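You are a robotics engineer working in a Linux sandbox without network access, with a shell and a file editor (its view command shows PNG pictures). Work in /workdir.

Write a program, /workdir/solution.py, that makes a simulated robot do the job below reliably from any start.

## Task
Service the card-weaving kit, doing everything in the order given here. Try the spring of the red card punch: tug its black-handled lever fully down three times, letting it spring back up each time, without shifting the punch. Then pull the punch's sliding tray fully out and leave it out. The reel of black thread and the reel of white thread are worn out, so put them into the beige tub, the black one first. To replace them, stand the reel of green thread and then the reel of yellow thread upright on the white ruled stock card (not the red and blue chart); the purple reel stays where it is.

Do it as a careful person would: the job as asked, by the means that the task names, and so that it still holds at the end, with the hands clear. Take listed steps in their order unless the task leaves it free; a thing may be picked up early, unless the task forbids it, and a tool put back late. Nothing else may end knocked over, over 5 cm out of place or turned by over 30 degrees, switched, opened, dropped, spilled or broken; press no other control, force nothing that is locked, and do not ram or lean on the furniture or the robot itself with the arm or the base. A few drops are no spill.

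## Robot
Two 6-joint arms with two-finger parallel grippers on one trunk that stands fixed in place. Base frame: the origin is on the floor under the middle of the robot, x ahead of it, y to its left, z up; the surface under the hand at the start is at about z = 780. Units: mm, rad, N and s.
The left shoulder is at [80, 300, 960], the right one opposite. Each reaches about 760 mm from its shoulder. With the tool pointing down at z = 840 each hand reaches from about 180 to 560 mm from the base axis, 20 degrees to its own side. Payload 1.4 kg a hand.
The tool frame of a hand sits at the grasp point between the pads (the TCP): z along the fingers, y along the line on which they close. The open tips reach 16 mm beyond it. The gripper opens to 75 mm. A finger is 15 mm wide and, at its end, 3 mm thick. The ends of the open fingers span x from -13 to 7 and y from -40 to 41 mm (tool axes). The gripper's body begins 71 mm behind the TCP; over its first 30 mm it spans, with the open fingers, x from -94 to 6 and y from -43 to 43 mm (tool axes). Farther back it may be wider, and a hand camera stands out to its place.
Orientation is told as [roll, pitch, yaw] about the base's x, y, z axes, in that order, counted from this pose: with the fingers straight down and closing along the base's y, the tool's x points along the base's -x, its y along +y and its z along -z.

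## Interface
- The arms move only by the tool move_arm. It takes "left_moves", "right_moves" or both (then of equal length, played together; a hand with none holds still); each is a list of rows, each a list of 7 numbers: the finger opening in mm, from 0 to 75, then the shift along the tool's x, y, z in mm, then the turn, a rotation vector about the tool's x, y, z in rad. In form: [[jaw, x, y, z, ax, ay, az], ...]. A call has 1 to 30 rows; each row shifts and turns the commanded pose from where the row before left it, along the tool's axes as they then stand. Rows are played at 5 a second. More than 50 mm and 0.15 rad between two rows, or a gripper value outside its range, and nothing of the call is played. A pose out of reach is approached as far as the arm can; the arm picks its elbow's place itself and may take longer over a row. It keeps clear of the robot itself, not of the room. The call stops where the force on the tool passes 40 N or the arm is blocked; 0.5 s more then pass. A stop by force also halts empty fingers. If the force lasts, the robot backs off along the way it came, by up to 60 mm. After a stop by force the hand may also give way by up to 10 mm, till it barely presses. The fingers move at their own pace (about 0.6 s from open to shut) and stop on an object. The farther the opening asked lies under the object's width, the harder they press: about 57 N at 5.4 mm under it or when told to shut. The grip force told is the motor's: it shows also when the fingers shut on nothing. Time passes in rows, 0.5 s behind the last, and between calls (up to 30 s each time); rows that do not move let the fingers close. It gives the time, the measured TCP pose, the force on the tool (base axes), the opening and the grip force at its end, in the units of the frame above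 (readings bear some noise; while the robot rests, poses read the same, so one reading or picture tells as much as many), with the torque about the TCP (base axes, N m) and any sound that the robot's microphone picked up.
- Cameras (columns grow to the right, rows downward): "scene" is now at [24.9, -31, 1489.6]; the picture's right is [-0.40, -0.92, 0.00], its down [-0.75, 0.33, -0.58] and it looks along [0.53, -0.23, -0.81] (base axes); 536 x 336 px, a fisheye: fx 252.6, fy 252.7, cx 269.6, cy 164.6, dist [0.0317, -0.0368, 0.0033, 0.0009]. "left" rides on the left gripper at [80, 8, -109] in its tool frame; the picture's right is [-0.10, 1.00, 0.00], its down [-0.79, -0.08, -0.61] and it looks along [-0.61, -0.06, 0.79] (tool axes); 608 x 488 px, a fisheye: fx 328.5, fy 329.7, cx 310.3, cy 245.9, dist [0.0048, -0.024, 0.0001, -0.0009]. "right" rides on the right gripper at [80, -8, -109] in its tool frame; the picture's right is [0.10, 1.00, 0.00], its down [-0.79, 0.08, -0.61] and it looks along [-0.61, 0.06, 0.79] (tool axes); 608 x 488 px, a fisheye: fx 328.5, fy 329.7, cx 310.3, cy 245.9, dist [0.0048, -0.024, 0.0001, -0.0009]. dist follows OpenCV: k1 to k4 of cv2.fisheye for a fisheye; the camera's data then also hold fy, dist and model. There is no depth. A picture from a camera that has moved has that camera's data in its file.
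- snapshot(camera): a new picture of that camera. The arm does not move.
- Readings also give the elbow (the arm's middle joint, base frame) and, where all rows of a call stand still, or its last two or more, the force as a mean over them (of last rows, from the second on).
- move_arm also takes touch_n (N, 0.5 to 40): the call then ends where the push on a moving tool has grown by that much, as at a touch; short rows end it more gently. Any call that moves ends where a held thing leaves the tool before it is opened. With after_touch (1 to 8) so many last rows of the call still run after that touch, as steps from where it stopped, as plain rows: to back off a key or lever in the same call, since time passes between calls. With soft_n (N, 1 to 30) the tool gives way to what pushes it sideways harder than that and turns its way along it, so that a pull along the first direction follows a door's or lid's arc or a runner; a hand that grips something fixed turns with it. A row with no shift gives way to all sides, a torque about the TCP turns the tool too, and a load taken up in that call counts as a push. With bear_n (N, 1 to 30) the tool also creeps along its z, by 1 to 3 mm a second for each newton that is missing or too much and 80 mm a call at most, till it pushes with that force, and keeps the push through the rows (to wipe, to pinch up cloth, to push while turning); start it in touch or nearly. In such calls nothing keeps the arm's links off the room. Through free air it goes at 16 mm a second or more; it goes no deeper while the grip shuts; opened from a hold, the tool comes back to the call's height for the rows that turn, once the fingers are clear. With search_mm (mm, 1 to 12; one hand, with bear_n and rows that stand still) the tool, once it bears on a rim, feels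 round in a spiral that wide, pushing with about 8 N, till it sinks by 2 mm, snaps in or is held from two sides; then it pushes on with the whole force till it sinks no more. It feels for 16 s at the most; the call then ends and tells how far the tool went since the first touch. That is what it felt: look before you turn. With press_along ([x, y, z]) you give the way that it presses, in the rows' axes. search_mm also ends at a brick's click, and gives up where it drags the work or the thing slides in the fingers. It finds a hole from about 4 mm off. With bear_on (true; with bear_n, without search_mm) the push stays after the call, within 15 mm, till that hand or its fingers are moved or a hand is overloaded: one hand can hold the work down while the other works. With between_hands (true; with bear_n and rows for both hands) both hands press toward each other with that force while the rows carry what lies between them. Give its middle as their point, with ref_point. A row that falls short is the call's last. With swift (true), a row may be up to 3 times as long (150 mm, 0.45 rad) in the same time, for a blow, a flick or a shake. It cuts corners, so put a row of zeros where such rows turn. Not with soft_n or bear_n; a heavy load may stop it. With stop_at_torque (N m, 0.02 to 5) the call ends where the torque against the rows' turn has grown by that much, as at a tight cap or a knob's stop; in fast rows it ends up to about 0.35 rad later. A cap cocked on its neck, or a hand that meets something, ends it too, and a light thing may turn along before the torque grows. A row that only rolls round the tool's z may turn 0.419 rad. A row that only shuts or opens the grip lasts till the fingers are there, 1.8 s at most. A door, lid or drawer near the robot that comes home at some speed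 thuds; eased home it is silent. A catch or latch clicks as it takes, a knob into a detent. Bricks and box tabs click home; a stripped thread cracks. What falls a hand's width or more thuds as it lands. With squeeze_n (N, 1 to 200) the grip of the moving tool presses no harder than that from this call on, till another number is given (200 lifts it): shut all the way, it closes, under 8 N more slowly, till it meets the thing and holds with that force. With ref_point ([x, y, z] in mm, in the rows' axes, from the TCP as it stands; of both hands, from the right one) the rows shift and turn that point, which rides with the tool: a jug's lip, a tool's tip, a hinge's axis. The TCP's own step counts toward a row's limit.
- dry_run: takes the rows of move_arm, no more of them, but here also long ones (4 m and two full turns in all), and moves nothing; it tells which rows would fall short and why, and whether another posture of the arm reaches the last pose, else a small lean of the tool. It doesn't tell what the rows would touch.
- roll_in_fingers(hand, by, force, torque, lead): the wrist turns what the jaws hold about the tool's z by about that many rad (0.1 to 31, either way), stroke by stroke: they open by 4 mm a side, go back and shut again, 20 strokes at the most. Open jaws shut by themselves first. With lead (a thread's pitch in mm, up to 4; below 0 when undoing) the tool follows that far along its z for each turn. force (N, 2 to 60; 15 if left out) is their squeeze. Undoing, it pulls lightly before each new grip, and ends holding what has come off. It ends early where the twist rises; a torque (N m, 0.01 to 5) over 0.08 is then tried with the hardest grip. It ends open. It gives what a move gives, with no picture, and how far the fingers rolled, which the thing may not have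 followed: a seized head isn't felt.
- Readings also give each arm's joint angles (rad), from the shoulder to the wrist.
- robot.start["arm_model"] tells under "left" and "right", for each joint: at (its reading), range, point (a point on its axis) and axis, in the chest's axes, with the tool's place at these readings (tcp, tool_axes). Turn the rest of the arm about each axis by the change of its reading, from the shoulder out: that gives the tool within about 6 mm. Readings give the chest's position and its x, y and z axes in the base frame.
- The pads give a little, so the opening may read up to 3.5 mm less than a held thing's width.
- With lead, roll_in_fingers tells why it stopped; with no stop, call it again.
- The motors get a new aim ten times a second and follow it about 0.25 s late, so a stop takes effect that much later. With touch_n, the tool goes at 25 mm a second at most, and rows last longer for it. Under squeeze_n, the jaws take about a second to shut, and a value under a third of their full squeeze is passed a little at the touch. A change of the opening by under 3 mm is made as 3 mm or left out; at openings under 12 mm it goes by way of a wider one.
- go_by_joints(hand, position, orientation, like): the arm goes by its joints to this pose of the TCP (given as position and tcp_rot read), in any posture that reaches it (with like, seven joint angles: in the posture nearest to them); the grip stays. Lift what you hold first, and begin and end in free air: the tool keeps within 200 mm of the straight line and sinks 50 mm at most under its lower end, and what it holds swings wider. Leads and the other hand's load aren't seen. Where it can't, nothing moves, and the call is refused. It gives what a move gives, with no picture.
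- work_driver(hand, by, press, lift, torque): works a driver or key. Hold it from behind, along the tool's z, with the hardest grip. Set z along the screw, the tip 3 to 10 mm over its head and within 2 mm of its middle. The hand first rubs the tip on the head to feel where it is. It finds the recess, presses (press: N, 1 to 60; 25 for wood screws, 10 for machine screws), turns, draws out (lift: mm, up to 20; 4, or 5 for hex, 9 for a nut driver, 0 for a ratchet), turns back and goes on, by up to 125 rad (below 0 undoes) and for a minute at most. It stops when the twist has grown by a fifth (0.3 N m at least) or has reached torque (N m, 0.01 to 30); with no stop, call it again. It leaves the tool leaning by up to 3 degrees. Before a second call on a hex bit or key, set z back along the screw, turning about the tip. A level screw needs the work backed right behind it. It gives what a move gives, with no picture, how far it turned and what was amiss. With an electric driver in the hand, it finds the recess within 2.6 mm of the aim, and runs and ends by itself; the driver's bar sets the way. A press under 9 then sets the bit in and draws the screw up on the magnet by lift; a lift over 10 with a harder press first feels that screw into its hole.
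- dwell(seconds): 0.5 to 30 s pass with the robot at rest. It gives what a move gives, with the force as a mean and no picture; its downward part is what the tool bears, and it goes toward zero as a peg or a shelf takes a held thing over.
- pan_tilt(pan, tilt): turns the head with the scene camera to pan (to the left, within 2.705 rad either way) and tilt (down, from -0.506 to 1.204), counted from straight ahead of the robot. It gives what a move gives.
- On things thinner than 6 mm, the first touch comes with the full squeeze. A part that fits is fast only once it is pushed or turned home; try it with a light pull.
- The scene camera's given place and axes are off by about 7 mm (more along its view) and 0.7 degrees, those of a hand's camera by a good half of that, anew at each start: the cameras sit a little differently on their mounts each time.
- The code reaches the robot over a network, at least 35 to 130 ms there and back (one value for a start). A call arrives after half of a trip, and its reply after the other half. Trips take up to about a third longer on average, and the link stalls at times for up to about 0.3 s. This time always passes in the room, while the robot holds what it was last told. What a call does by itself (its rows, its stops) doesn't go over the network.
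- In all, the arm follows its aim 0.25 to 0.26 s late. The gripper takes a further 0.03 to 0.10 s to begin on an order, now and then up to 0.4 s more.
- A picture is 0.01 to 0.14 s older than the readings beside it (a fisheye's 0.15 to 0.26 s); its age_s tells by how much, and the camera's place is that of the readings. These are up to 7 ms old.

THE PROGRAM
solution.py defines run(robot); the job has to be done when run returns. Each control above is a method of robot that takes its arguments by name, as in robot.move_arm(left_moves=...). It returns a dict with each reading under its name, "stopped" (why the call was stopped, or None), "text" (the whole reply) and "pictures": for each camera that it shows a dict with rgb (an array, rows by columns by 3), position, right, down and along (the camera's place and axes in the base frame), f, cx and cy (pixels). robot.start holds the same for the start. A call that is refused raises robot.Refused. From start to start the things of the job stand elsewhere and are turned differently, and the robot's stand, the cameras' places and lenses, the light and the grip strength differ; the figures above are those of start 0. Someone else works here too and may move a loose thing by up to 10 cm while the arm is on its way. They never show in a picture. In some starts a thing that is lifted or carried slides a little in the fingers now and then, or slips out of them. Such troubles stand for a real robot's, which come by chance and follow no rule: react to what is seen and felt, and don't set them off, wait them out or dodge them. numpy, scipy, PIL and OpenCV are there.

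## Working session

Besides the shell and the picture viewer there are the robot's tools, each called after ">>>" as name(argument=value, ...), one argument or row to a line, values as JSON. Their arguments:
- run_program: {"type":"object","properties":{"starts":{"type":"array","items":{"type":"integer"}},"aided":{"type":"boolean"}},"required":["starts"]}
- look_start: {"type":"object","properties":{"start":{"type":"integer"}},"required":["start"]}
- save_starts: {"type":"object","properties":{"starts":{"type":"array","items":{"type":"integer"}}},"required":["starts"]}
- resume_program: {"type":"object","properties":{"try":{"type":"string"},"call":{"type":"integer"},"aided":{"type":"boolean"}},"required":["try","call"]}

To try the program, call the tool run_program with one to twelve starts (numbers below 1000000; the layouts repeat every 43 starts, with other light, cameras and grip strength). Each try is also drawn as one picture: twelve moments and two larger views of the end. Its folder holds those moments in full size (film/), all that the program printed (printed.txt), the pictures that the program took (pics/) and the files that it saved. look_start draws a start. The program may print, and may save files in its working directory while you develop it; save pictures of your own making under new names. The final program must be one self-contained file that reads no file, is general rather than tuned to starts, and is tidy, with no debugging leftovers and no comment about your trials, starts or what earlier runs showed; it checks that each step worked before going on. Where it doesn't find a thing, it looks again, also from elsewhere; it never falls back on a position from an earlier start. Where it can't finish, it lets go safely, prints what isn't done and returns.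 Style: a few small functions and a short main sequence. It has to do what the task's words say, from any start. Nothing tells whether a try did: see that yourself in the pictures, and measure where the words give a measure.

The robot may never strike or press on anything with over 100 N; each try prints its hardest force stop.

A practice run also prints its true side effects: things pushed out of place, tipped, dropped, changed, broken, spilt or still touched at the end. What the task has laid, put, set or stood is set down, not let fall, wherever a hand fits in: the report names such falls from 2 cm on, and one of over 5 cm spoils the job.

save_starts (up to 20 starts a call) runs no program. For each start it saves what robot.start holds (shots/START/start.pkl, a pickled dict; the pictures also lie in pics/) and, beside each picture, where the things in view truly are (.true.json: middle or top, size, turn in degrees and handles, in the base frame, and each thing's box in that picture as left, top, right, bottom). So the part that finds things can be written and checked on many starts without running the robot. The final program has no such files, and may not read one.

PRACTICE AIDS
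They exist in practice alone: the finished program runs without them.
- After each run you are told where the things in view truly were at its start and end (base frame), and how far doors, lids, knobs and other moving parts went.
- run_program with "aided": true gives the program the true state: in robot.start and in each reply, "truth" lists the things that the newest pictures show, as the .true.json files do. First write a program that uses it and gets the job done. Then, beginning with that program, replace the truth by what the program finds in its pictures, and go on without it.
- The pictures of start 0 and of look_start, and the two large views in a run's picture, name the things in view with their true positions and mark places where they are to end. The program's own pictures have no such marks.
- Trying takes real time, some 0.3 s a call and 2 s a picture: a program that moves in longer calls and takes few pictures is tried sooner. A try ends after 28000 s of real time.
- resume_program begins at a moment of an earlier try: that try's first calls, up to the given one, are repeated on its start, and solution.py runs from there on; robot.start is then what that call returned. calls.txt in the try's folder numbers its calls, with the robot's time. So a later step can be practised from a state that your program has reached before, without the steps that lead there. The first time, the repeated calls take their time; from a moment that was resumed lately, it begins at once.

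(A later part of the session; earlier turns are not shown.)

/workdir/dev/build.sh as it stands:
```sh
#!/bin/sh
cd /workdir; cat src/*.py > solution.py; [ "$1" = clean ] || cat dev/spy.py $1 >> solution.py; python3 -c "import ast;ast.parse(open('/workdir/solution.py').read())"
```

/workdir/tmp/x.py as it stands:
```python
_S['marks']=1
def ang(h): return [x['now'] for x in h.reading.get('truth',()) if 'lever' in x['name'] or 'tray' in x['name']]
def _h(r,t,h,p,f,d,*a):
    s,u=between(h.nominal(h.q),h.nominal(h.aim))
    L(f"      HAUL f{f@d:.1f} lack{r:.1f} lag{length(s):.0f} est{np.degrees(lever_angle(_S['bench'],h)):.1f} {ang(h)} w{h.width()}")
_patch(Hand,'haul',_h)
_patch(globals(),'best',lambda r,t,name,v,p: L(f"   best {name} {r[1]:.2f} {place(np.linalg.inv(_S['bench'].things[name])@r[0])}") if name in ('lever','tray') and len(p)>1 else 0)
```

```bash
cd /workdir; cat src/g_job.py; cat dev/spy.py
```

```text
# ---------------------------------------------------------------- the punch

STROKE = rad(3)  # by which the lever is turned at a time
LEVER_JAW, TRAY_JAW = 66, 62
TRAY_PULL = 8.0  # well short of what would drag the punch


def plan_lever(bench):
    """The way to the handle (3 poses) and down its arc.

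    One finger goes over the handle and one under it, like a wrench, since the wrist is too soft for a sideways pull.
    """
    roll, swing, slope = rad(grid([-90, 90], np.arange(-40, 41, 5), np.arange(0, 17, 2))).T
    share = np.linspace(0, 1, 4)
    holds = attitude(swing[:, None], np.pi / 2 + np.outer(slope, 1 - share)) @ about(Z, roll[:, None])
    arcs = bench.things["lever"] @ about(Y, -LEVER_TRAVEL * share) @ rigid(shift=-HANDLE * X) @ holds @ rigid(shift=3 * X)
    paths = np.concatenate([arcs[:, :1] @ rigid(shift=np.outer([-84, -56, -28], Z)), arcs], 1)
    costs = 5 * np.abs(swing) + 15 * slope
    _, hand, index = bench.choose(bench.hands, paths, costs, LEVER_JAW, without(bench.things, "lever"))
    return hand, paths[index], LEVER_JAW


def lever_angle(bench, hand):
    """How far down the lever is, going by the hand that holds it."""
    x, _, z = place(np.linalg.inv(bench.things["lever"]) @ hand.tool())
    return np.arctan2(-z, -x)


def pull_down(bench, hand, count):
    """Turn the gripped lever till more force takes it no farther, then yield to its spring."""
    rest, force, thrust, way = bench.things["lever"], 2.5, 3.0, []
    while len(way) < 18 and hand.width() > 12:
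        way.append(hand.q)
        if len(way) in (3, 5):  # the grip tightens as the hand comes into line with the handle
            hand.grip(0, 12 * len(way))
        angle = lever_angle(bench, hand)
        if angle > LEVER_TRAVEL - rad(1.5):
            bench.tugs = count
        lever = rest @ about(Y, -angle)
        inward, _, up = lever[:3, :3].T
        lacking = hand.haul(rest @ about(Y, -STROKE) @ np.linalg.inv(rest) @ hand.tool(), thrust * inward - force * up, -up,
                            place(np.linalg.inv(hand.tool()) @ lever @ rigid(shift=-385 * X)))
        if bench.tugs == count and lever_angle(bench, hand) < angle + STROKE / 3:
            break
        force = min(force + 0.65 + np.clip(lacking, -1, 0.6), 11)
        thrust = np.clip(thrust + 0.5 * hand.told("wrist_force") @ inward, -5, 12)  # so as not to drag the punch
    hand.glide(way[min(4, len(way) - 1):][::-1], 10)


def tug_lever(bench, count):
    """Grip the handle, pull it fully down and let it spring back."""
    if bench.tugs >= count:
        return
    hand, path = bench.approach("lever", lambda: plan_lever(bench))
    try:
        if hand.follow(path[1:4], 3) and 14 < hand.grip(0, 15) < 34:
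            pull_down(bench, hand, count)
    finally:
        hand.grip(OPEN)
        hand.steer(path[0])
    if bench.tugs < count:
        bench.inspect("tray")  # shows the whole punch
        raise Failed("the lever was missed or did not go fully down")


def see_lever_up(bench):
    """The look before each tug shows that the lever is up; this is the look after the last."""
    bench.approach("lever", lambda: plan_lever(bench))


def plan_tray(bench):
    """The way to the tab (4 poses), out along the runner, and up (1 pose)."""
    tab, left = bench.things["tray"], TRAY_TRAVEL - bench.pulled
    first, last, swing, roll, hurry, height = grid(rad(np.arange(25, 62, 3)), rad(np.arange(10, 50, 5)),
                                                   rad([-10, 0, 10]), rad([-15, 0, 15]), [1, 1.5], [0, 3, 6]).T
    share = np.linspace(0, 1, 7)
    tilts = first[:, None] + (last - first)[:, None] * np.minimum(hurry[:, None] * share, 1)
    pulls = (tab @ rigid(shift=np.outer(height, Z))[:, None] @ rigid(shift=np.outer(-left * share, X))
             @ attitude(swing[:, None], tilts) @ about(Z, roll[:, None]) @ rigid(shift=(2, 0, -6)))
    paths = np.concatenate([way_in(pulls[:, 0], 42, 0.6)[:, :-1], pulls, way_in(pulls[:, -1], 45, 0)[:, :1]], 1)
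    costs = 6 * np.abs(first - last) + 2 * np.abs(first - 0.7) + 30 * np.abs(swing) + 20 * np.abs(roll) + hurry + height / 4
    _, hand, index = bench.choose(bench.hands, paths, costs, TRAY_JAW, without(bench.things, "tray"), room=15)
    return hand, paths[index], TRAY_JAW


def draw_out(hand, runner, out):
    """Take the gripped tray along the runner's poses and on, till a firm pull takes it no farther."""
    force = 2.5
    for pose in runner:
        force = min(force + np.clip(hand.haul(pose, force * out, out), 0, 1.5), TRAY_PULL)
    for _ in range(8):
        force, beyond = min(force + 1.5, TRAY_PULL), place(hand.tool() - runner[-1]) @ out
        if beyond > 25 or hand.width() < 26:
            break
        hand.haul(rigid(shift=(beyond + 5) * out) @ runner[-1], force * out, out)
        if force == TRAY_PULL and place(hand.tool() - runner[-1]) @ out < beyond + 0.7:
            break
    hand.haul(hand.tool(), 0 * out, out)


def tray_is_out(bench):
    """Look from above how far out the tray is."""
    bench.inspect("tray")
    punch = bench.things["punch"]
    slides = punch @ rigid(shift=TAB - grid(np.arange(TRAY_TRAVEL + 1), np.arange(-3, 4), [0]))
    tab, score = best("tray", bench.views[-1:], slides)
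    if score >= GUESS:
        pulled = place(slides[0] - tab) @ punch[:3, 0]
        bench.slide_tray(pulled if pulled > 10 else 0)  # a shut tray's place is better known from the punch
    return score >= GUESS and bench.pulled > TRAY_TRAVEL - 5


def pull_tray(bench):
    """Pinch the tray's tab, draw it to its stop and see that it stays there."""
    if tray_is_out(bench):
        return
    hand, path = bench.approach("tray", lambda: plan_tray(bench))
    if not hand.follow(path[1:4], 2) or not 26 < hand.grip(0, 15) < 44:
        raise Failed("the tray's tab was missed")
    bench.slide_tray(TRAY_TRAVEL)
    draw_out(hand, path[4:-1], -bench.things["punch"][:3, 0])
    hand.grip(TRAY_JAW)
    hand.steer(path[-1])
    if not tray_is_out(bench):
        raise Failed("the tray is not fully out")


# ---------------------------------------------------------------- the reels

PICK_JAW, RELEASE_JAW = 46, {"tub": 36, "card": 46}


def standing_error(bench, hand, axes):
    """The least lean at which a hand can set a reel on the card, for each of its axes in the tool's frame."""
    yaw, tilt = grid(YAWS, rad(np.arange(-45, 51, 5))).T
    poses = rigid(shift=place(bench.things["card"]) + 50 * Z) @ attitude(yaw, tilt)
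    ups = poses[hand.solve(poses)[1], 2, :3]
    return np.arccos((axes @ ups.T).max(1, initial=-1).clip(-1, 1))


def plan_pick(bench, name, goal):
    """The way to a reel, for a hand and in a hold that can take it to its goal."""
    reel = bench.things[name]
    axis, stands = reel[:3, 2], abs(reel[2, 2]) > 0.97
    yaw, tilt, lean = grid(YAWS, rad(np.arange(0 if upright(reel) else -45, 56, 5)), rad(np.arange(-24, 25, 8))).T
    turns = attitude(yaw, tilt, lean)
    askew = np.abs(turns[:, :3, 1] @ axis)
    fair = askew < (0.42 if stands else 0.15)
    turns, costs = turns[fair], (4 * np.abs(tilt - 0.25) + 6 * np.abs(lean) + 25 * askew)[fair]
    which, along, slant = grid(np.arange(len(turns)), [4, 9, 13] if stands else [18], [0, 0.4]).T
    which = which.astype(int)
    spots = place(reel) - np.outer(np.copysign(along, turns[which, :3, 2] @ axis), axis)  # the nearer flange is gripped
    goals = rigid(shift=spots) @ turns[which] @ rigid(shift=(2, 0, -9) if stands else (0, 0, -10))
    costs = costs[which] + np.abs(along - 9 * (goal == "tub")) / 3 + 2 * slant
    paths, loads, options = way_in(goals, 52, slant), np.linalg.inv(goals) @ reel, []
    things = {**without(bench.things, name), "gripped": reel}
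    for hand in bench.hands:
        if goal == "card":
            extra = 400 * standing_error(bench, hand, axis @ turns[:, :3, :3])[which] ** 2
        else:
            extra = max(0, length((place(bench.things["tub"]) - hand.points[0])[:2]) - 600)
        with contextlib.suppress(Failed):
            options.append(bench.choose([hand], paths, costs + extra, PICK_JAW, things, loads=loads))
    if not options:
        raise Failed(f"no way to grip the {name} reel")
    _, hand, index = min(options, key=lambda option: option[0])
    return hand, paths[index], PICK_JAW


def on_card(bench, hand):
    """Tool axes that hold the reel upright and spots that leave room for a second, each with their costs.

    A fallen reel that the wrist cannot right at once is laid down with its top towards the arm, for a second go.
    """
    card, up = bench.things["card"], hand.load[:3, 2]
    yaw, off = grid(YAWS, rad([-90, *range(-10, 11, 5), 90])).T
    turns = attitude(yaw, np.arctan2(-up[0], -up[2]) + off, np.arcsin(up[1]))
    away = turns[:, :3, :3] @ up @ about(Z, hand.heading(place(card)))[:3, 0]
    spots = grid([-38, -30, -15, 0, 15, 30, 38], [-12, 0, 12], [0])
    return (turns, (400 + 8 * away) * off ** 2,
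            carry(card, spots), np.abs(np.abs(spots[:, 0]) - 30) / 5 + np.abs(spots[:, 1]) / 4)


def in_tub(bench, hand):
    """Tool axes, and spots as low in the tub as the hand may get and to one side, each with their costs."""
    middle = place(bench.things["tub"])
    yaw, tilt, lean = rad(grid(np.arange(-45, 46, 15), np.arange(10, 56, 5), [-16, -8, 0, 8, 16])).T
    spots = np.vstack([ring(radius, z, count) for radius, count in ((27, 16), (14, 6)) for z in range(2, 39, 4)])
    spots = spots[spots[:, 0] > -15]
    return (attitude(hand.heading(middle) + yaw, tilt, lean), 4 * np.abs(tilt - 0.25) + 4 * np.abs(lean),
            carry(rigid(hand.heading(middle) * Z, middle), spots), (spots[:, 2] / 5) ** 2 - np.minimum(np.abs(spots[:, 1]), 19))


def plan_put(bench, hand, goal):
    """The way to set the held reel down on the card or in the tub."""
    turns, turn_costs, spots, spot_costs = (on_card if goal == "card" else in_tub)(bench, hand)
    spots[:, 2] += bench.floor(spots) - TABLE
    feet = place(turns @ hand.load)
    feet[:, 2] = carry(turns @ hand.load, REEL_BALLS[:, :3])[..., 2].min(1)
    goals = spread(spots, rigid(shift=-feet) @ turns)
    paths = way_in(goals, 52, 0.1) if goal == "card" else way_in(goals, 115, 0.05, 0.1, 7)
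    things = {"binned" if bench.binned(name) else name: pose for name, pose in bench.things.items()}
    _, _, index = bench.choose([hand], paths, np.add.outer(spot_costs, turn_costs).ravel(), RELEASE_JAW[goal], things,
                               room=10, loads=np.broadcast_to(hand.load, goals.shape))
    return hand, paths[index], hand.jaw


def pick(bench, name, goal):
    """Grip a reel and lift it. Returns the hand."""
    hand, path = bench.approach(name, lambda: plan_pick(bench, name, goal))
    bench.upset.add(name)
    if not hand.follow(path[1:], 1.6) or not NO_REEL < hand.grip(0, 20) < 36:
        if hand.width() < NO_REEL:
            bench.blanks.append((name, place(bench.things[name])))
        raise Failed(f"the {name} reel was missed")
    hand.held, hand.load, hand.way_back = name, np.linalg.inv(hand.tool()) @ bench.things.pop(name), path
    hand.load[1, 3] = 0  # the fingers have centred it
    bench.placed.discard(name)
    for pose in path[-2::-1]:
        hand.steer(pose)
    bench.look(hand)
    hand.check_load()
    return hand


def let_go(bench, hand, jaw):
    bench.things[hand.held], hand.held, hand.load = hand.tool() @ hand.load, None, None
    hand.grip(jaw)


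def set_down(bench, hand, path, jaw, feel):
    """Bring the held reel down a path, feel for the ground if asked, let go and back off."""
    hand.follow(path[1:], 2)
    for _ in range(4 * feel):
        if hand.borne() < TOUCH - 1:
            hand.steer(rigid(shift=-3 * Z) @ hand.tool())
    hand.check_load()
    if hand.tool()[2, 3] > path[-1, 2, 3] + REEL_HALF:  # more than a reel can slide in the fingers
        bench.things["snag"] = rigid(shift=place(hand.tool() @ hand.load) - 2 * REEL_HALF * Z)
        raise Failed(f"the {hand.held} reel met something on its way down")
    let_go(bench, hand, jaw)
    for pose in path[-2::-1]:
        if pose[2, 3] > hand.tool()[2, 3] + 5:
            hand.steer(pose)
    hand.grip(OPEN)


def put(bench, hand, goal):
    name = hand.held
    try:
        hand, path = bench.approach(goal, lambda: plan_put(bench, hand, goal))
    finally:
        bench.things.pop("snag", None)
    set_down(bench, hand, path, RELEASE_JAW[goal], feel=goal == "card")
    bench.placed.add(name)


def arrived(bench, name, goal):
    """Look whether a reel is in the tub, or stands wholly on the card; one that fell there is to be set down anew."""
    bench.inspect(goal)
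    if not (bench.binned(name) and (bench.look_in_tub(name, bench.views[-1]) or bench.peer(name))):
        bench.inspect(name)
    if goal == "tub":
        return bench.binned(name)
    if bench.fallen(name):
        bench.find_top(name)
    x, y, _ = np.abs(place(np.linalg.inv(bench.things["card"]) @ bench.things[name]))
    return name in bench.placed and upright(bench.things[name]) and x < 63.5 - REEL_RADIUS and y < 38 - REEL_RADIUS


def move_reel(bench, name, goal):
    """Take a reel to its goal, unless it is there, and see that it has arrived."""
    hand = bench.working
    if not (hand and hand.held):
        if arrived(bench, name, goal):
            return
        hand = pick(bench, name, goal)
    put(bench, hand, goal)
    if not arrived(bench, name, goal):
        raise Failed(f"the {name} reel is not where it was put")


# ---------------------------------------------------------------- the job

def recover(bench):
    """After a mishap, free the working hand; a reel that it still holds stays in it."""
    hand = bench.working
    if hand is None:
        return
    hand.reading = bench.robot.dwell(seconds=1.5)
    hand.settle()
    if hand.held and hand.width() < NO_REEL:
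        name = hand.held
        let_go(bench, hand, PICK_JAW)
        below = place(bench.things[name])
        bench.things[name] = rigid(shift=[*below[:2], bench.floor(below) + REEL_HALF])
    elif not hand.held:
        hand.grip(max(hand.jaw, hand.width() + 16))
    bench.withdraw(hand)


def retry(bench, step, *arguments):
    for left in range(6)[::-1]:
        bench.forget()
        try:
            if left == 2:  # something may not be where it is taken to be
                for name in ("punch", "dish", "tub", "card"):
                    bench.inspect(name)
            return step(bench, *arguments)
        except (Failed, bench.robot.Refused) as trouble:
            print(trouble)
            with contextlib.suppress(Failed, bench.robot.Refused):
                recover(bench)
            if not left:
                raise


def clear_hands(bench):
    """Take a reel that is still held back to where it came from, and draw the hand away."""
    hand = bench.working
    if hand and hand.held:
        bench.travel(hand, hand.way_back[0], 25)
        set_down(bench, hand, hand.way_back, PICK_JAW, feel=True)
    if hand:
        bench.park(hand)


STEPS = [
    ("the first tug at the lever", tug_lever, 1),
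    ("the second tug", tug_lever, 2),
    ("the third tug", tug_lever, 3),
    ("seeing the lever spring back", see_lever_up),
    ("pulling the tray out", pull_tray),
    ("the black reel into the tub", move_reel, "black", "tub"),
    ("the white reel into the tub", move_reel, "white", "tub"),
    ("the green reel onto the card", move_reel, "green", "card"),
    ("the yellow reel onto the card", move_reel, "yellow", "card"),
    ("seeing that the green reel still stands there", move_reel, "green", "card"),
]


def run(robot):
    bench, left = Bench(robot), list(STEPS)
    try:
        bench.explore()
        while left:
            retry(bench, *left[0][1:])
            left.pop(0)
    except (Failed, robot.Refused) as trouble:
        print(f"Stopped: {trouble}. Not done: {', '.join(step[0] for step in left)}.")
    with contextlib.suppress(Failed, robot.Refused):
        retry(bench, clear_hands)


# ---- development logging
import sys, time, pickle, traceback
np.set_printoptions(precision=1, suppress=True, linewidth=200)
_log = open('log.txt', 'w'); _S = dict(n=0, bench=None, pics=0, clock=0)
def L(*a): print(*a, file=_log, flush=True)
def _att(p, h):
    yaw = bearing(p[:3, 1]) - np.pi / 2; q = np.linalg.inv(about(Z, yaw)) @ p
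    return f"{place(p)} y{np.degrees(wrap(yaw - h.heading(place(p)))):.0f} t{np.degrees(np.arctan2(-p[2,0], -p[2,2])):.0f} l{np.degrees(np.arcsin(p[2,1])):.0f}"
def _where():
    f = sys._getframe(2); names = []
    while f:
        n = f.f_code.co_name
        if n == 'run': break
        if n not in ('play', 'glide', 'call', 'retry', '<lambda>', 'wrapper'): names.append(n)
        f = f.f_back
    return '>'.join(names[::-1])
def _truth(r, h, q):
    out = ''
    for t in r.get('truth', ()):
        old = _S.setdefault('seen', {}).setdefault(t['name'], t['centre'])
        if t['name'] in ('waste tub', 'bead dish', 'card punch', 'pasteboard stock card') and length(np.subtract(old, t['centre'])) > 1.5:
            out += f" MOVED {t['name']} {np.subtract(t['centre'], old)}"; _S['seen'][t['name']] = t['centre']
    reels = [t for t in r.get('truth', ()) if t['name'] == 'thread spool']
    if h.held and reels:
        est = h.tool(q) @ h.load; t = min(reels, key=lambda t: length(t['centre'] - place(est) + _S.get('gauge', 0)))
        if _S.get('heldname') != (h.held, id(h.load)): _S['heldname'] = (h.held, id(h.load)); _S['gauge'] = (place(est) - t['centre']) * (1, 1, 0)
        out += f" in hand {(t['centre'] + _S['gauge'] - place(est)) @ h.tool(q)[:3, :3]} tilt {t.get('tilt')}/{np.degrees(np.arccos(min(1, abs(est[2, 2])))):.0f} foot {t['foot_top_z'][0]:.0f}"
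    return out
class _Spy:
    def __init__(s, robot): s._r = robot; s.start = robot.start; s.Refused = robot.Refused
    def __getattr__(s, name):
        def call(**k):
            r = getattr(s._r, name)(**k); _S['n'] += 1
            b = _S['bench']
            if name == 'snapshot':
                _S['pics'] += 1; L(f"#{_S['n']} picture {_S['pics']} {k['camera']} {_where()}")
                if 'truth' in r: _S.setdefault('truths', {})[_S['n']] = r['truth']
            elif name == 'move_arm' and b:
                side = 'left' if 'left_moves' in k else 'right'; h = _S['hands'][side]; _S['clock'] = r['clock']
                q = np.array(r[side + '_joint angles'])[JOINTS] + h.slack
                L(f"#{_S['n']} {r['clock']:.0f}s {_where()} {side[0]} n{len(k[side + '_moves'])} {_att(h.tool(q), h)} F{np.array(r[side + '_wrist_force'])} w{r[side + '_gripper_width']} g{r[side + '_grip_force']}"
                  + (f" STOP {r['stopped']}" if r['stopped'] else '') + ''.join(' |' + l for l in r['text'].split('\n') if 'sound' in l.lower() or 'heard' in l.lower()) + _truth(r, h, q))
                if 'truth' in r: _S.setdefault('truths', {})[_S['n']] = r['truth']
            return r
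        return call
def _patch(owner, name, after):
    old = getattr(owner, name) if isinstance(owner, type) else owner[name]
    def wrapper(*a, **k):
        t = time.process_time(); r = old(*a, **k); after(r, time.process_time() - t, *a, **k); return r
    setattr(owner, name, wrapper) if isinstance(owner, type) else owner.__setitem__(name, wrapper)
def _init(r, t, b, robot): _S['bench'] = b; _S['hands'] = {h.side: h for h in b.hands}
_patch(Bench, '__init__', _init)
def _fit(r, t, name, views, poses, *a, **k):
    b = _S["bench"]; old = b.things.get(name.split()[-1])
    L(f"   fit {name} v{len(views)} n{len(poses)} {place(r[0])} yaw{np.degrees(bearing(r[0][:3,0])):.0f} up{r[0][2,2]:.2f} s{r[1]:.2f}" + (f" moved {place(r[0]) - place(old)}" if old is not None else '') + f" {t:.1f}s")
_patch(globals(), 'fit', _fit)
for _n in ('plan_lever', 'plan_tray', 'plan_pick', 'plan_put'):
    _patch(globals(), _n, lambda r, t, *a, _n=_n, **k: L(f"   {_n} {[x for x in a if isinstance(x, str)]} {r[0].side} {_att(r[1][0], r[0])} .. {_att(r[1][3], r[0])} .. {_att(r[1][-1], r[0])} {t:.1f}s"))
def _look(r, t, b, hand):
    r.log = dict(n=_S['n'], things=dict(b.things), tool=hand.tool(), load=hand.load, held=hand.held, pose=r.pose.copy())
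    L(f"   view {len(b.views) - 1} ties {sum(x[0] is r for x in b.ties)} {t:.1f}s")
_patch(Bench, 'look', _look)
_patch(Bench, 'update', lambda r, t, b, name, *a, **k: L(f"   update {name} {r}") if name in ('lever', 'tray') else 0)
def _play(r, t, h, path, **k):
    _S.setdefault('plays', []).append(dict(n=_S['n'], side=h.side, aim=h.aim.copy(), q=h.q - h.slack, F=h.told('wrist_force'), T=h.told('torque'), where=_where()))
    L(f"      lag {1000 * (h.aim - h.q + h.slack)} T{h.told('torque') * 10}") if _S.get('verbose') and 'survey' not in _where() else 0
_patch(Hand, 'play', _play); _S['verbose'] = 0
def _dump(name):
    b = _S['bench']; index = {id(v): i for i, v in enumerate(b.views)}
    views = [{**{k: x for k, x in v.__dict__.items() if k not in ('hand', 'tones', 'matches')}, 'side': v.hand.side} for v in b.views]
    for v in views: v['rgb'] = cv2.imencode('.png', v['rgb'])[1]; v['free'] = cv2.imencode('.png', v['free'])[1]
    hands = {s: {k: x for k, x in h.__dict__.items() if k not in ('robot', 'reading')} for s, h in _S['hands'].items()}
    rest = {k: x for k, x in b.__dict__.items() if k not in ('robot', 'views', 'ties', 'hands', 'working')}
    pickle.dump(dict(start=_S['start'], views=views, things=b.things, plays=_S.get('plays'), truths=_S.get('truths'), n=_S['n'], rest=rest, hands=hands,
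                     sides=[h.side for h in b.hands], working=b.working and b.working.side,
                     ties=[(index[id(a)], index[id(c)], r, s) for a, c, r, s in b.ties]), open(name, 'wb'))
def _restore(robot, file):
    d = pickle.load(open(file, 'rb')); now = robot.start; robot.start = _S['start'] = d['start']; b = Bench(robot); H = _S['hands']
    for s, h in H.items(): h.__dict__.update(d['hands'][s]); h.reading = now
    b.__dict__.update(d['rest']); b.hands = [H[s] for s in d['sides']]; b.working = H.get(d['working']); _S['n'] = d['n']
    for x in d['views']:
        v = View.__new__(View); v.__dict__.update(x); v.hand = H[x['side']]
        v.rgb = cv2.imdecode(x['rgb'], 1); v.free = cv2.imdecode(x['free'], 0); b.views.append(v)
    b.ties = [(b.views[a], b.views[c], r, s) for a, c, r, s in d['ties']]
    return b
def _mark(r, t, *a, **k):
    if _S.get('marks'): _dump(f"state{_S['n']}.pkl"); L(f"== state {_S['n']}")
_patch(Bench, 'explore', _mark); _patch(globals(), 'retry', _mark)
_run = run
def run(robot):
    t = time.process_time(); _S['start'] = robot.start
    try:
        _run(_Spy(robot))
    except Exception:
        print(traceback.format_exc()[-400:]); L(traceback.format_exc())
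    print(f"calls {_S['n']} pictures {_S['pics']} cpu {time.process_time() - t:.0f} MB {__import__('resource').getrusage(0).ru_maxrss // 1024}")
    _dump('bench.pkl')
```

```bash
cd /workdir; dev/build.sh tmp/x.py; wc -l solution.py; cat dev/verdict.py; cat dev/last.sh; cat tmp/drop.py; grep -n "#454" runs/057_start75/log.txt | head
```

```text
1566 solution.py
# per-run summary from the logged truth: lever tugs, tray, reels, release heights, messages
import sys,pickle,re,numpy as np
for f in sys.argv[1:]:
    log=open(f+'/log.txt').read().split('\n'); out=[]
    try: d=pickle.load(open(f+'/bench.pkl','rb'))
    except Exception: print(f,'no dump'); continue
    ts=d['truths'] or {}; lev=[t['now'] for n in sorted(ts) for t in ts[n] if t['name']=='card punch lever']
    tugs=0; up=True
    for a in lev:
        if up and a>29.0: tugs+=1; up=False
        if a<2: up=True
    rel=[]; last=None
    for l in log:
        m=re.search(r'foot (\d+)',l)
        if 'let_go' in l and last: rel.append(last); last=None
        elif m: last=re.search(r'tilt (\S+) foot (\d+)',l).group(1,2)
    tray=[re.search(r'best tray (\S+) \[\s*(\S+)',l).group(1,2) for l in log if 'best tray' in l]
    moved=[l[l.index('MOVED'):][:50] for l in log if 'MOVED' in l]
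    snd=[l[l.index('|'):][:60] for l in log if l.startswith('#') and '|' in l]
    print(f,'tugs',tugs,'| tray',tray[-1:], '| released',' '.join(f"{int(z)-780}mm/{t}" for t,z in rel),'|',moved,snd,'|',open(f+'/printed.txt').read().strip().replace('\n','; ')[:300])
#!/bin/sh
# compact log of the newest run, continuation lines joined
cat $(ls -d /workdir/runs/${1:-*} | tail -1)/log.txt | grep -v "File\|\^" | sed 's/_run>//; s/tug_lever>//; s/ T\[.*//' | awk '/^      /{sub(/^ +/," "); printf "%s",$0; next}{printf "\n%s",$0}' | tr -s ' ' | cut -c1-230
_S['marks']=1; _S['dropped']={}; _play0=Hand.play; _dice=[]
def _drop(self, path, **o):
    if not _dice: _dice.append(np.random.default_rng(int(abs(_S['start']['right_position'][0]*1000+_S['start']['left_position'][1]*77))))
    if self.held and not o:
        left=_S['dropped'][self.held]=_S['dropped'].get(self.held,int(_dice[0].integers(4,7)))-1
        if left==0:
            k=int(_dice[0].integers(len(path)//2,len(path)+1)); L('== DROP',self.held)
            _play0(self,path[:k])
            if self.held in ('green','yellow') or _dice[0].random()<0.5:
                p=self.tool(); opts=np.array([rigid(shift=12*Z)@p@about(a,s) for a,s in ((Y,-0.75),(X,0.75),(X,-0.75))]); q,ok=self.solve(opts)
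                ok&=self.room(_S['bench'].things,opts)>8
                if ok.any(): self.glide([q[_dice[0].choice(np.flatnonzero(ok))]],20)
            self.jaw=44; _play0(self,[self.aim]*3); self.jaw=0; _play0(self,[self.aim]*4)
            raise Failed('emulated slip of '+self.held)
    _play0(self,path,**o)
Hand.play=_drop
_patch(Bench,'peer',lambda r,t,b,n: L(f"   peer {n} {r}"))
679:#454 picture 85 right move_reel>arrived>find_top>refresh>look>view
```

>>> run_program(
  starts=[86,87,88,89,90],
)

```text
start 86: the program ran to its end; ended at 84 s after 59 calls; force stops 0; side effects: none; picture: runs/058_start86/film.png
truly, at the start (base frame, mm): card punch lever middle [667.0, 60.0, 932.0], turned to -0.0 degrees (shut 0.0, open 36.0); card punch tray middle [659.0, 60.0, 801.0], slid to 0.0 (shut 0.0, open 120.0); thread spool middle [590.0, -154.0, 805.0], turned -90.0 degrees; waste tub middle [609.0, -359.0, 828.0], turned -3.0 degrees; thread spool middle [590.0, -186.0, 805.0], turned -90.0 degrees; thread spool middle [414.0, -112.0, 801.0], turned -168.0 degrees; pasteboard stock card middle [479.0, -236.0, 780.0], turned -92.0 degrees; thread spool middle [387.0, -155.0, 801.0], turned -90.0 degrees; ink pad middle [470.0, 450.0, 788.0], turned -90.0 degrees; thread spool middle [480.0, -470.0, 801.0], turned -90.0 degrees; sponge middle [600.0, 300.0, 796.0]; bead dish middle [590.0, -170.0, 796.0], turned -90.0 degrees; rubber stamp middle [630.0, 470.0, 819.0], turned -90.0 degrees; threading chart middle [733.0, -280.0, 780.0], its own corners [[677.0, -190.0, 780.0], [671.0, -365.0, 780.0], [789.0, -370.0, 780.0], [795.0, -194.0, 780.0]], 100% lying open; green card blank middle [740.0, 375.0, 780.0], turned -95.0 degrees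; card punch middle [630.0, 60.0, 827.0], turned -90.0 degrees
truly, at the end (base frame, mm): card punch lever middle [667.0, 60.0, 932.0], turned to -0.0 degrees (shut 0.0, open 36.0); card punch tray middle [659.0, 60.0, 801.0], slid to 0.0 (shut 0.0, open 120.0); thread spool middle [590.0, -154.0, 805.0], turned -90.0 degrees; waste tub middle [609.0, -359.0, 828.0], turned -3.0 degrees; thread spool middle [590.0, -186.0, 805.0], turned -90.0 degrees; thread spool middle [414.0, -112.0, 801.0], turned -168.0 degrees; pasteboard stock card middle [479.0, -236.0, 780.0], turned -92.0 degrees; thread spool middle [387.0, -155.0, 801.0], turned -90.0 degrees; ink pad middle [470.0, 450.0, 788.0], turned -90.0 degrees; thread spool middle [480.0, -470.0, 801.0], turned -90.0 degrees; sponge middle [600.0, 300.0, 796.0]; rubber stamp middle [630.0, 470.0, 819.0], turned -90.0 degrees; green card blank middle [740.0, 375.0, 780.0], turned -95.0 degrees; bead dish middle [590.0, -170.0, 796.0], turned -90.0 degrees
truly, parts that move: card punch lever turns from 0 (shut) to 36 (open) degrees: -0 at the start, -0 to -0 on the way, -0 at the end; card punch tray slides from 0 (shut) to 120 (open) mm: 0 at the start, 0 to 0 on the way, 0 at the end; card punch ram slides from 0 (shut) to 10 (open) mm: -0 at the start, -0 to -0 on the way, -0 at the end; bead box lid turns from 0 (shut) to 170 (open) degrees: -0 at the start, -0 to -0 on the way, -0 at the end
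1 for other in REELS)
                                     ~~~~^^^^^^^^^^^^^^^^^^^^^^^^^^^^^^^^^^
  File "solution.py", line 1511, in wrapper
    t = time.process_time(); r = old(*a, **k); after(r, time.process_time() - t, *a, **k); return r
                                               ~~~~~^^^^^^^^^^^^^^^^^^^^^^^^^^^^^^^^^^^^^
TypeError: <lambda>() takes 5 positional arguments but 6 were given

calls 59 pictures 18 cpu 14 MB 402

start 87: the program ran to its end; ended at 86 s after 59 calls; force stops 0; side effects: none; picture: runs/058_start87/film.png
truly, at the start (base frame, mm): card punch lever middle [617.0, 210.0, 932.0], turned to -0.0 degrees (shut 0.0, open 36.0); card punch tray middle [609.0, 210.0, 801.0], slid to 0.0 (shut 0.0, open 120.0); thread spool middle [540.0, -4.0, 805.0], turned -90.0 degrees; waste tub middle [533.0, -165.0, 828.0], turned 112.0 degrees; thread spool middle [540.0, -36.0, 805.0], turned -90.0 degrees; thread spool middle [343.0, -11.0, 801.0], turned 29.0 degrees; pasteboard stock card middle [400.0, -10.0, 780.0], turned -90.0 degrees; thread spool middle [356.0, -104.0, 801.0], turned 165.0 degrees; thread spool middle [430.0, -320.0, 801.0], turned -90.0 degrees; sponge middle [550.0, 450.0, 796.0]; card punch middle [580.0, 210.0, 827.0], turned -90.0 degrees; card punch ram middle [679.0, 210.0, 839.0], slid to -0.0 (shut 0.0, open 10.0); ink pad middle [420.0, 600.0, 788.0], turned -90.0 degrees; bead dish middle [540.0, -20.0, 796.0], turned -90.0 degrees; bead box lid middle [721.0, -327.0, 805.0], turned to -0.0 degrees (shut 0.0, open 170.0); red bead box middle [721.0, -330.0, 792.0], turned -91.0 degrees
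truly, at the end (base frame, mm): card punch lever middle [617.0, 210.0, 932.0], turned to -0.0 degrees (shut 0.0, open 36.0); card punch tray middle [609.0, 210.0, 801.0], slid to 0.0 (shut 0.0, open 120.0); thread spool middle [540.0, -4.0, 805.0], turned -90.0 degrees; waste tub middle [533.0, -165.0, 828.0], turned 112.0 degrees; thread spool middle [540.0, -36.0, 805.0], turned -90.0 degrees; thread spool middle [343.0, -11.0, 801.0], turned 29.0 degrees; pasteboard stock card middle [400.0, -10.0, 780.0], turned -90.0 degrees; thread spool middle [356.0, -104.0, 801.0], turned 165.0 degrees; ink pad middle [420.0, 600.0, 788.0], turned -90.0 degrees; thread spool middle [430.0, -320.0, 801.0], turned -90.0 degrees; sponge middle [550.0, 450.0, 796.0]; rubber stamp middle [580.0, 620.0, 819.0], turned -90.0 degrees; green card blank middle [690.0, 525.0, 780.0], turned -95.0 degrees; card punch middle [580.0, 210.0, 827.0], turned -90.0 degrees; card punch ram middle [679.0, 210.0, 839.0], slid to -0.0 (shut 0.0, open 10.0)
truly, parts that move: card punch lever turns from 0 (shut) to 36 (open) degrees: -0 at the start, -0 to -0 on the way, -0 at the end; card punch tray slides from 0 (shut) to 120 (open) mm: 0 at the start, 0 to 0 on the way, 0 at the end; card punch ram slides from 0 (shut) to 10 (open) mm: -0 at the start, -0 to -0 on the way, -0 at the end; bead box lid turns from 0 (shut) to 170 (open) degrees: -0 at the start, -0 to -0 on the way, -0 at the end
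1 for other in REELS)
                                     ~~~~^^^^^^^^^^^^^^^^^^^^^^^^^^^^^^^^^^
  File "solution.py", line 1511, in wrapper
    t = time.process_time(); r = old(*a, **k); after(r, time.process_time() - t, *a, **k); return r
                                               ~~~~~^^^^^^^^^^^^^^^^^^^^^^^^^^^^^^^^^^^^^
TypeError: <lambda>() takes 5 positional arguments but 6 were given

calls 59 pictures 18 cpu 14 MB 396

start 88: the program ran to its end; ended at 83 s after 59 calls; force stops 0; side effects: none; picture: runs/058_start88/film.png
truly, at the start (base frame, mm): card punch lever middle [717.0, 110.0, 932.0], turned to -0.0 degrees (shut 0.0, open 36.0); card punch tray middle [709.0, 110.0, 801.0], slid to 0.0 (shut 0.0, open 120.0); thread spool middle [640.0, -104.0, 805.0], turned -90.0 degrees; waste tub middle [646.0, -348.0, 828.0], turned -30.0 degrees; thread spool middle [640.0, -136.0, 805.0], turned -90.0 degrees; thread spool middle [614.0, -18.0, 801.0], turned 39.0 degrees; pasteboard stock card middle [472.0, -129.0, 780.0], turned -173.0 degrees; thread spool middle [517.0, -258.0, 801.0], turned 79.0 degrees; thread spool middle [530.0, -420.0, 801.0], turned -90.0 degrees; ink pad middle [520.0, 500.0, 788.0], turned -90.0 degrees; sponge middle [650.0, 350.0, 796.0]; bead dish middle [640.0, -120.0, 796.0], turned -90.0 degrees; rubber stamp middle [680.0, 520.0, 819.0], turned -90.0 degrees; card punch middle [680.0, 110.0, 827.0], turned -90.0 degrees; threading chart middle [783.0, -230.0, 780.0], its own corners [[727.0, -140.0, 780.0], [721.0, -315.0, 780.0], [839.0, -320.0, 780.0], [845.0, -144.0, 780.0]], 100% lying open; green card blank middle [790.0, 425.0, 780.0], turned -95.0 degrees
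truly, at the end (base frame, mm): card punch lever middle [717.0, 110.0, 932.0], turned to -0.0 degrees (shut 0.0, open 36.0); card punch tray middle [709.0, 110.0, 801.0], slid to 0.0 (shut 0.0, open 120.0); thread spool middle [640.0, -104.0, 805.0], turned -90.0 degrees; waste tub middle [646.0, -348.0, 828.0], turned -30.0 degrees; thread spool middle [640.0, -136.0, 805.0], turned -90.0 degrees; thread spool middle [614.0, -18.0, 801.0], turned 39.0 degrees; pasteboard stock card middle [472.0, -129.0, 780.0], turned -173.0 degrees; thread spool middle [517.0, -258.0, 801.0], turned 79.0 degrees; ink pad middle [520.0, 500.0, 788.0], turned -90.0 degrees; thread spool middle [530.0, -420.0, 801.0], turned -90.0 degrees; sponge middle [650.0, 350.0, 796.0]; rubber stamp middle [680.0, 520.0, 819.0], turned -90.0 degrees
truly, parts that move: card punch lever turns from 0 (shut) to 36 (open) degrees: -0 at the start, -0 to -0 on the way, -0 at the end; card punch tray slides from 0 (shut) to 120 (open) mm: 0 at the start, 0 to 0 on the way, 0 at the end; card punch ram slides from 0 (shut) to 10 (open) mm: -0 at the start, -0 to -0 on the way, -0 at the end; bead box lid turns from 0 (shut) to 170 (open) degrees: -0 at the start, -0 to -0 on the way, -0 at the end
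1 for other in REELS)
                                     ~~~~^^^^^^^^^^^^^^^^^^^^^^^^^^^^^^^^^^
  File "solution.py", line 1511, in wrapper
    t = time.process_time(); r = old(*a, **k); after(r, time.process_time() - t, *a, **k); return r
                                               ~~~~~^^^^^^^^^^^^^^^^^^^^^^^^^^^^^^^^^^^^^
TypeError: <lambda>() takes 5 positional arguments but 6 were given

calls 59 pictures 18 cpu 15 MB 375

start 89: the program ran to its end; ended at 83 s after 59 calls; force stops 0; side effects: none; picture: runs/058_start89/film.png
truly, at the start (base frame, mm): card punch lever middle [617.0, 110.0, 932.0], turned to -0.0 degrees (shut 0.0, open 36.0); card punch tray middle [609.0, 110.0, 801.0], slid to 0.0 (shut 0.0, open 120.0); thread spool middle [540.0, -104.0, 805.0], turned -90.0 degrees; waste tub middle [588.0, -263.0, 828.0], turned -85.0 degrees; thread spool middle [540.0, -136.0, 805.0], turned -90.0 degrees; thread spool middle [342.0, -46.0, 801.0], turned 175.0 degrees; pasteboard stock card middle [378.0, -107.0, 780.0], turned -173.0 degrees; thread spool middle [487.0, -236.0, 801.0], turned 22.0 degrees; thread spool middle [430.0, -420.0, 801.0], turned -90.0 degrees; sponge middle [550.0, 350.0, 796.0]; ink pad middle [420.0, 500.0, 788.0], turned -90.0 degrees; bead dish middle [540.0, -120.0, 796.0], turned -90.0 degrees; rubber stamp middle [580.0, 520.0, 819.0], turned -90.0 degrees; card punch middle [580.0, 110.0, 827.0], turned -90.0 degrees; threading chart middle [683.0, -230.0, 780.0], its own corners [[627.0, -140.0, 780.0], [621.0, -315.0, 780.0], [739.0, -320.0, 780.0], [745.0, -144.0, 780.0]], 100% lying open; green card blank middle [690.0, 425.0, 780.0], turned -95.0 degrees
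truly, at the end (base frame, mm): card punch lever middle [617.0, 110.0, 932.0], turned to -0.0 degrees (shut 0.0, open 36.0); card punch tray middle [609.0, 110.0, 801.0], slid to 0.0 (shut 0.0, open 120.0); thread spool middle [540.0, -104.0, 805.0], turned -90.0 degrees; waste tub middle [588.0, -263.0, 828.0], turned -85.0 degrees; thread spool middle [540.0, -136.0, 805.0], turned -90.0 degrees; thread spool middle [342.0, -46.0, 801.0], turned 175.0 degrees; pasteboard stock card middle [378.0, -107.0, 780.0], turned -173.0 degrees; thread spool middle [487.0, -236.0, 801.0], turned 22.0 degrees; ink pad middle [420.0, 500.0, 788.0], turned -90.0 degrees; thread spool middle [430.0, -420.0, 801.0], turned -90.0 degrees; sponge middle [550.0, 350.0, 796.0]; rubber stamp middle [580.0, 520.0, 819.0], turned -90.0 degrees; green card blank middle [690.0, 425.0, 780.0], turned -95.0 degrees; bead dish middle [540.0, -120.0, 796.0], turned -90.0 degrees; card punch middle [580.0, 110.0, 827.0], turned -90.0 degrees
truly, parts that move: card punch lever turns from 0 (shut) to 36 (open) degrees: -0 at the start, -0 to -0 on the way, -0 at the end; card punch tray slides from 0 (shut) to 120 (open) mm: 0 at the start, 0 to 0 on the way, 0 at the end; card punch ram slides from 0 (shut) to 10 (open) mm: -0 at the start, -0 to -0 on the way, -0 at the end; bead box lid turns from 0 (shut) to 170 (open) degrees: -0 at the start, -0 to -0 on the way, -0 at the end
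1 for other in REELS)
                                     ~~~~^^^^^^^^^^^^^^^^^^^^^^^^^^^^^^^^^^
  File "solution.py", line 1511, in wrapper
    t = time.process_time(); r = old(*a, **k); after(r, time.process_time() - t, *a, **k); return r
                                               ~~~~~^^^^^^^^^^^^^^^^^^^^^^^^^^^^^^^^^^^^^
TypeError: <lambda>() takes 5 positional arguments but 6 were given

calls 59 pictures 18 cpu 15 MB 394

start 90: the program ran to its end; ended at 83 s after 59 calls; force stops 0; side effects: none; picture: runs/058_start90/film.png
truly, at the start (base frame, mm): card punch lever middle [585.0, -500.0, 932.0], turned to -0.0 degrees (shut 0.0, open 36.0); card punch tray middle [579.0, -494.0, 801.0], slid to 0.0 (shut 0.0, open 120.0); thread spool middle [379.0, -597.0, 805.0], turned -135.0 degrees; waste tub middle [204.0, -813.0, 828.0], turned -147.0 degrees; thread spool middle [356.0, -619.0, 805.0], turned -135.0 degrees; thread spool middle [330.0, -453.0, 801.0], turned -13.0 degrees; pasteboard stock card middle [269.0, -540.0, 780.0], turned 63.0 degrees; thread spool middle [109.0, -642.0, 801.0], turned 150.0 degrees; thread spool middle [78.0, -742.0, 801.0], turned -135.0 degrees; bead dish middle [368.0, -608.0, 796.0], turned -135.0 degrees; threading chart middle [391.0, -787.0, 780.0], its own corners [[415.0, -683.0, 780.0], [287.0, -803.0, 780.0], [367.0, -890.0, 780.0], [496.0, -770.0, 780.0]], 100% lying open; lace bobbin bag middle [528.0, -716.0, 789.0], turned -135.0 degrees; weaving card middle [438.0, -904.0, 789.0], turned -128.0 degrees; weaving card middle [439.0, -903.0, 788.0], turned -128.0 degrees; weaving card middle [439.0, -907.0, 782.0], turned -126.0 degrees; drop spindle middle [600.0,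 -771.0, 796.0], turned -58.0 degrees
truly, at the end (base frame, mm): card punch lever middle [585.0, -500.0, 932.0], turned to -0.0 degrees (shut 0.0, open 36.0); card punch tray middle [579.0, -494.0, 801.0], slid to 0.0 (shut 0.0, open 120.0); thread spool middle [379.0, -597.0, 805.0], turned -135.0 degrees; waste tub middle [204.0, -813.0, 828.0], turned -147.0 degrees; thread spool middle [356.0, -619.0, 805.0], turned -135.0 degrees; thread spool middle [330.0, -453.0, 801.0], turned -13.0 degrees; pasteboard stock card middle [269.0, -540.0, 780.0], turned 63.0 degrees; thread spool middle [109.0, -642.0, 801.0], turned 150.0 degrees; bead dish middle [368.0, -608.0, 796.0], turned -135.0 degrees; card punch middle [559.0, -474.0, 827.0], turned -135.0 degrees; blue card blank middle [594.0, -509.0, 800.0], turned -135.0 degrees; card punch ram middle [629.0, -544.0, 839.0], slid to -0.0 (shut 0.0, open 10.0); thread spool middle [78.0, -742.0, 801.0], turned -135.0 degrees; lace bobbin bag middle [528.0, -716.0, 789.0], turned -135.0 degrees; threading chart middle [391.0, -787.0, 780.0], its own corners [[415.0, -683.0, 780.0], [287.0, -803.0, 780.0], [367.0, -890.0, 780.0], [496.0, -770.0, 780.0]], 100% lying open
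truly, parts that move: card punch lever turns from 0 (shut) to 36 (open) degrees: -0 at the start, -0 to -0 on the way, -0 at the end; card punch tray slides from 0 (shut) to 120 (open) mm: 0 at the start, 0 to 0 on the way, 0 at the end; bead box lid turns from 0 (shut) to 170 (open) degrees: -0 at the start, -0 to -0 on the way, -0 at the end; card punch ram slides from 0 (shut) to 10 (open) mm: -0 at the start, -0 to -0 on the way, -0 at the end
1 for other in REELS)
                                     ~~~~^^^^^^^^^^^^^^^^^^^^^^^^^^^^^^^^^^
  File "solution.py", line 1511, in wrapper
    t = time.process_time(); r = old(*a, **k); after(r, time.process_time() - t, *a, **k); return r
                                               ~~~~~^^^^^^^^^^^^^^^^^^^^^^^^^^^^^^^^^^^^^
TypeError: <lambda>() takes 5 positional arguments but 6 were given

calls 59 pictures 18 cpu 13 MB 386
```

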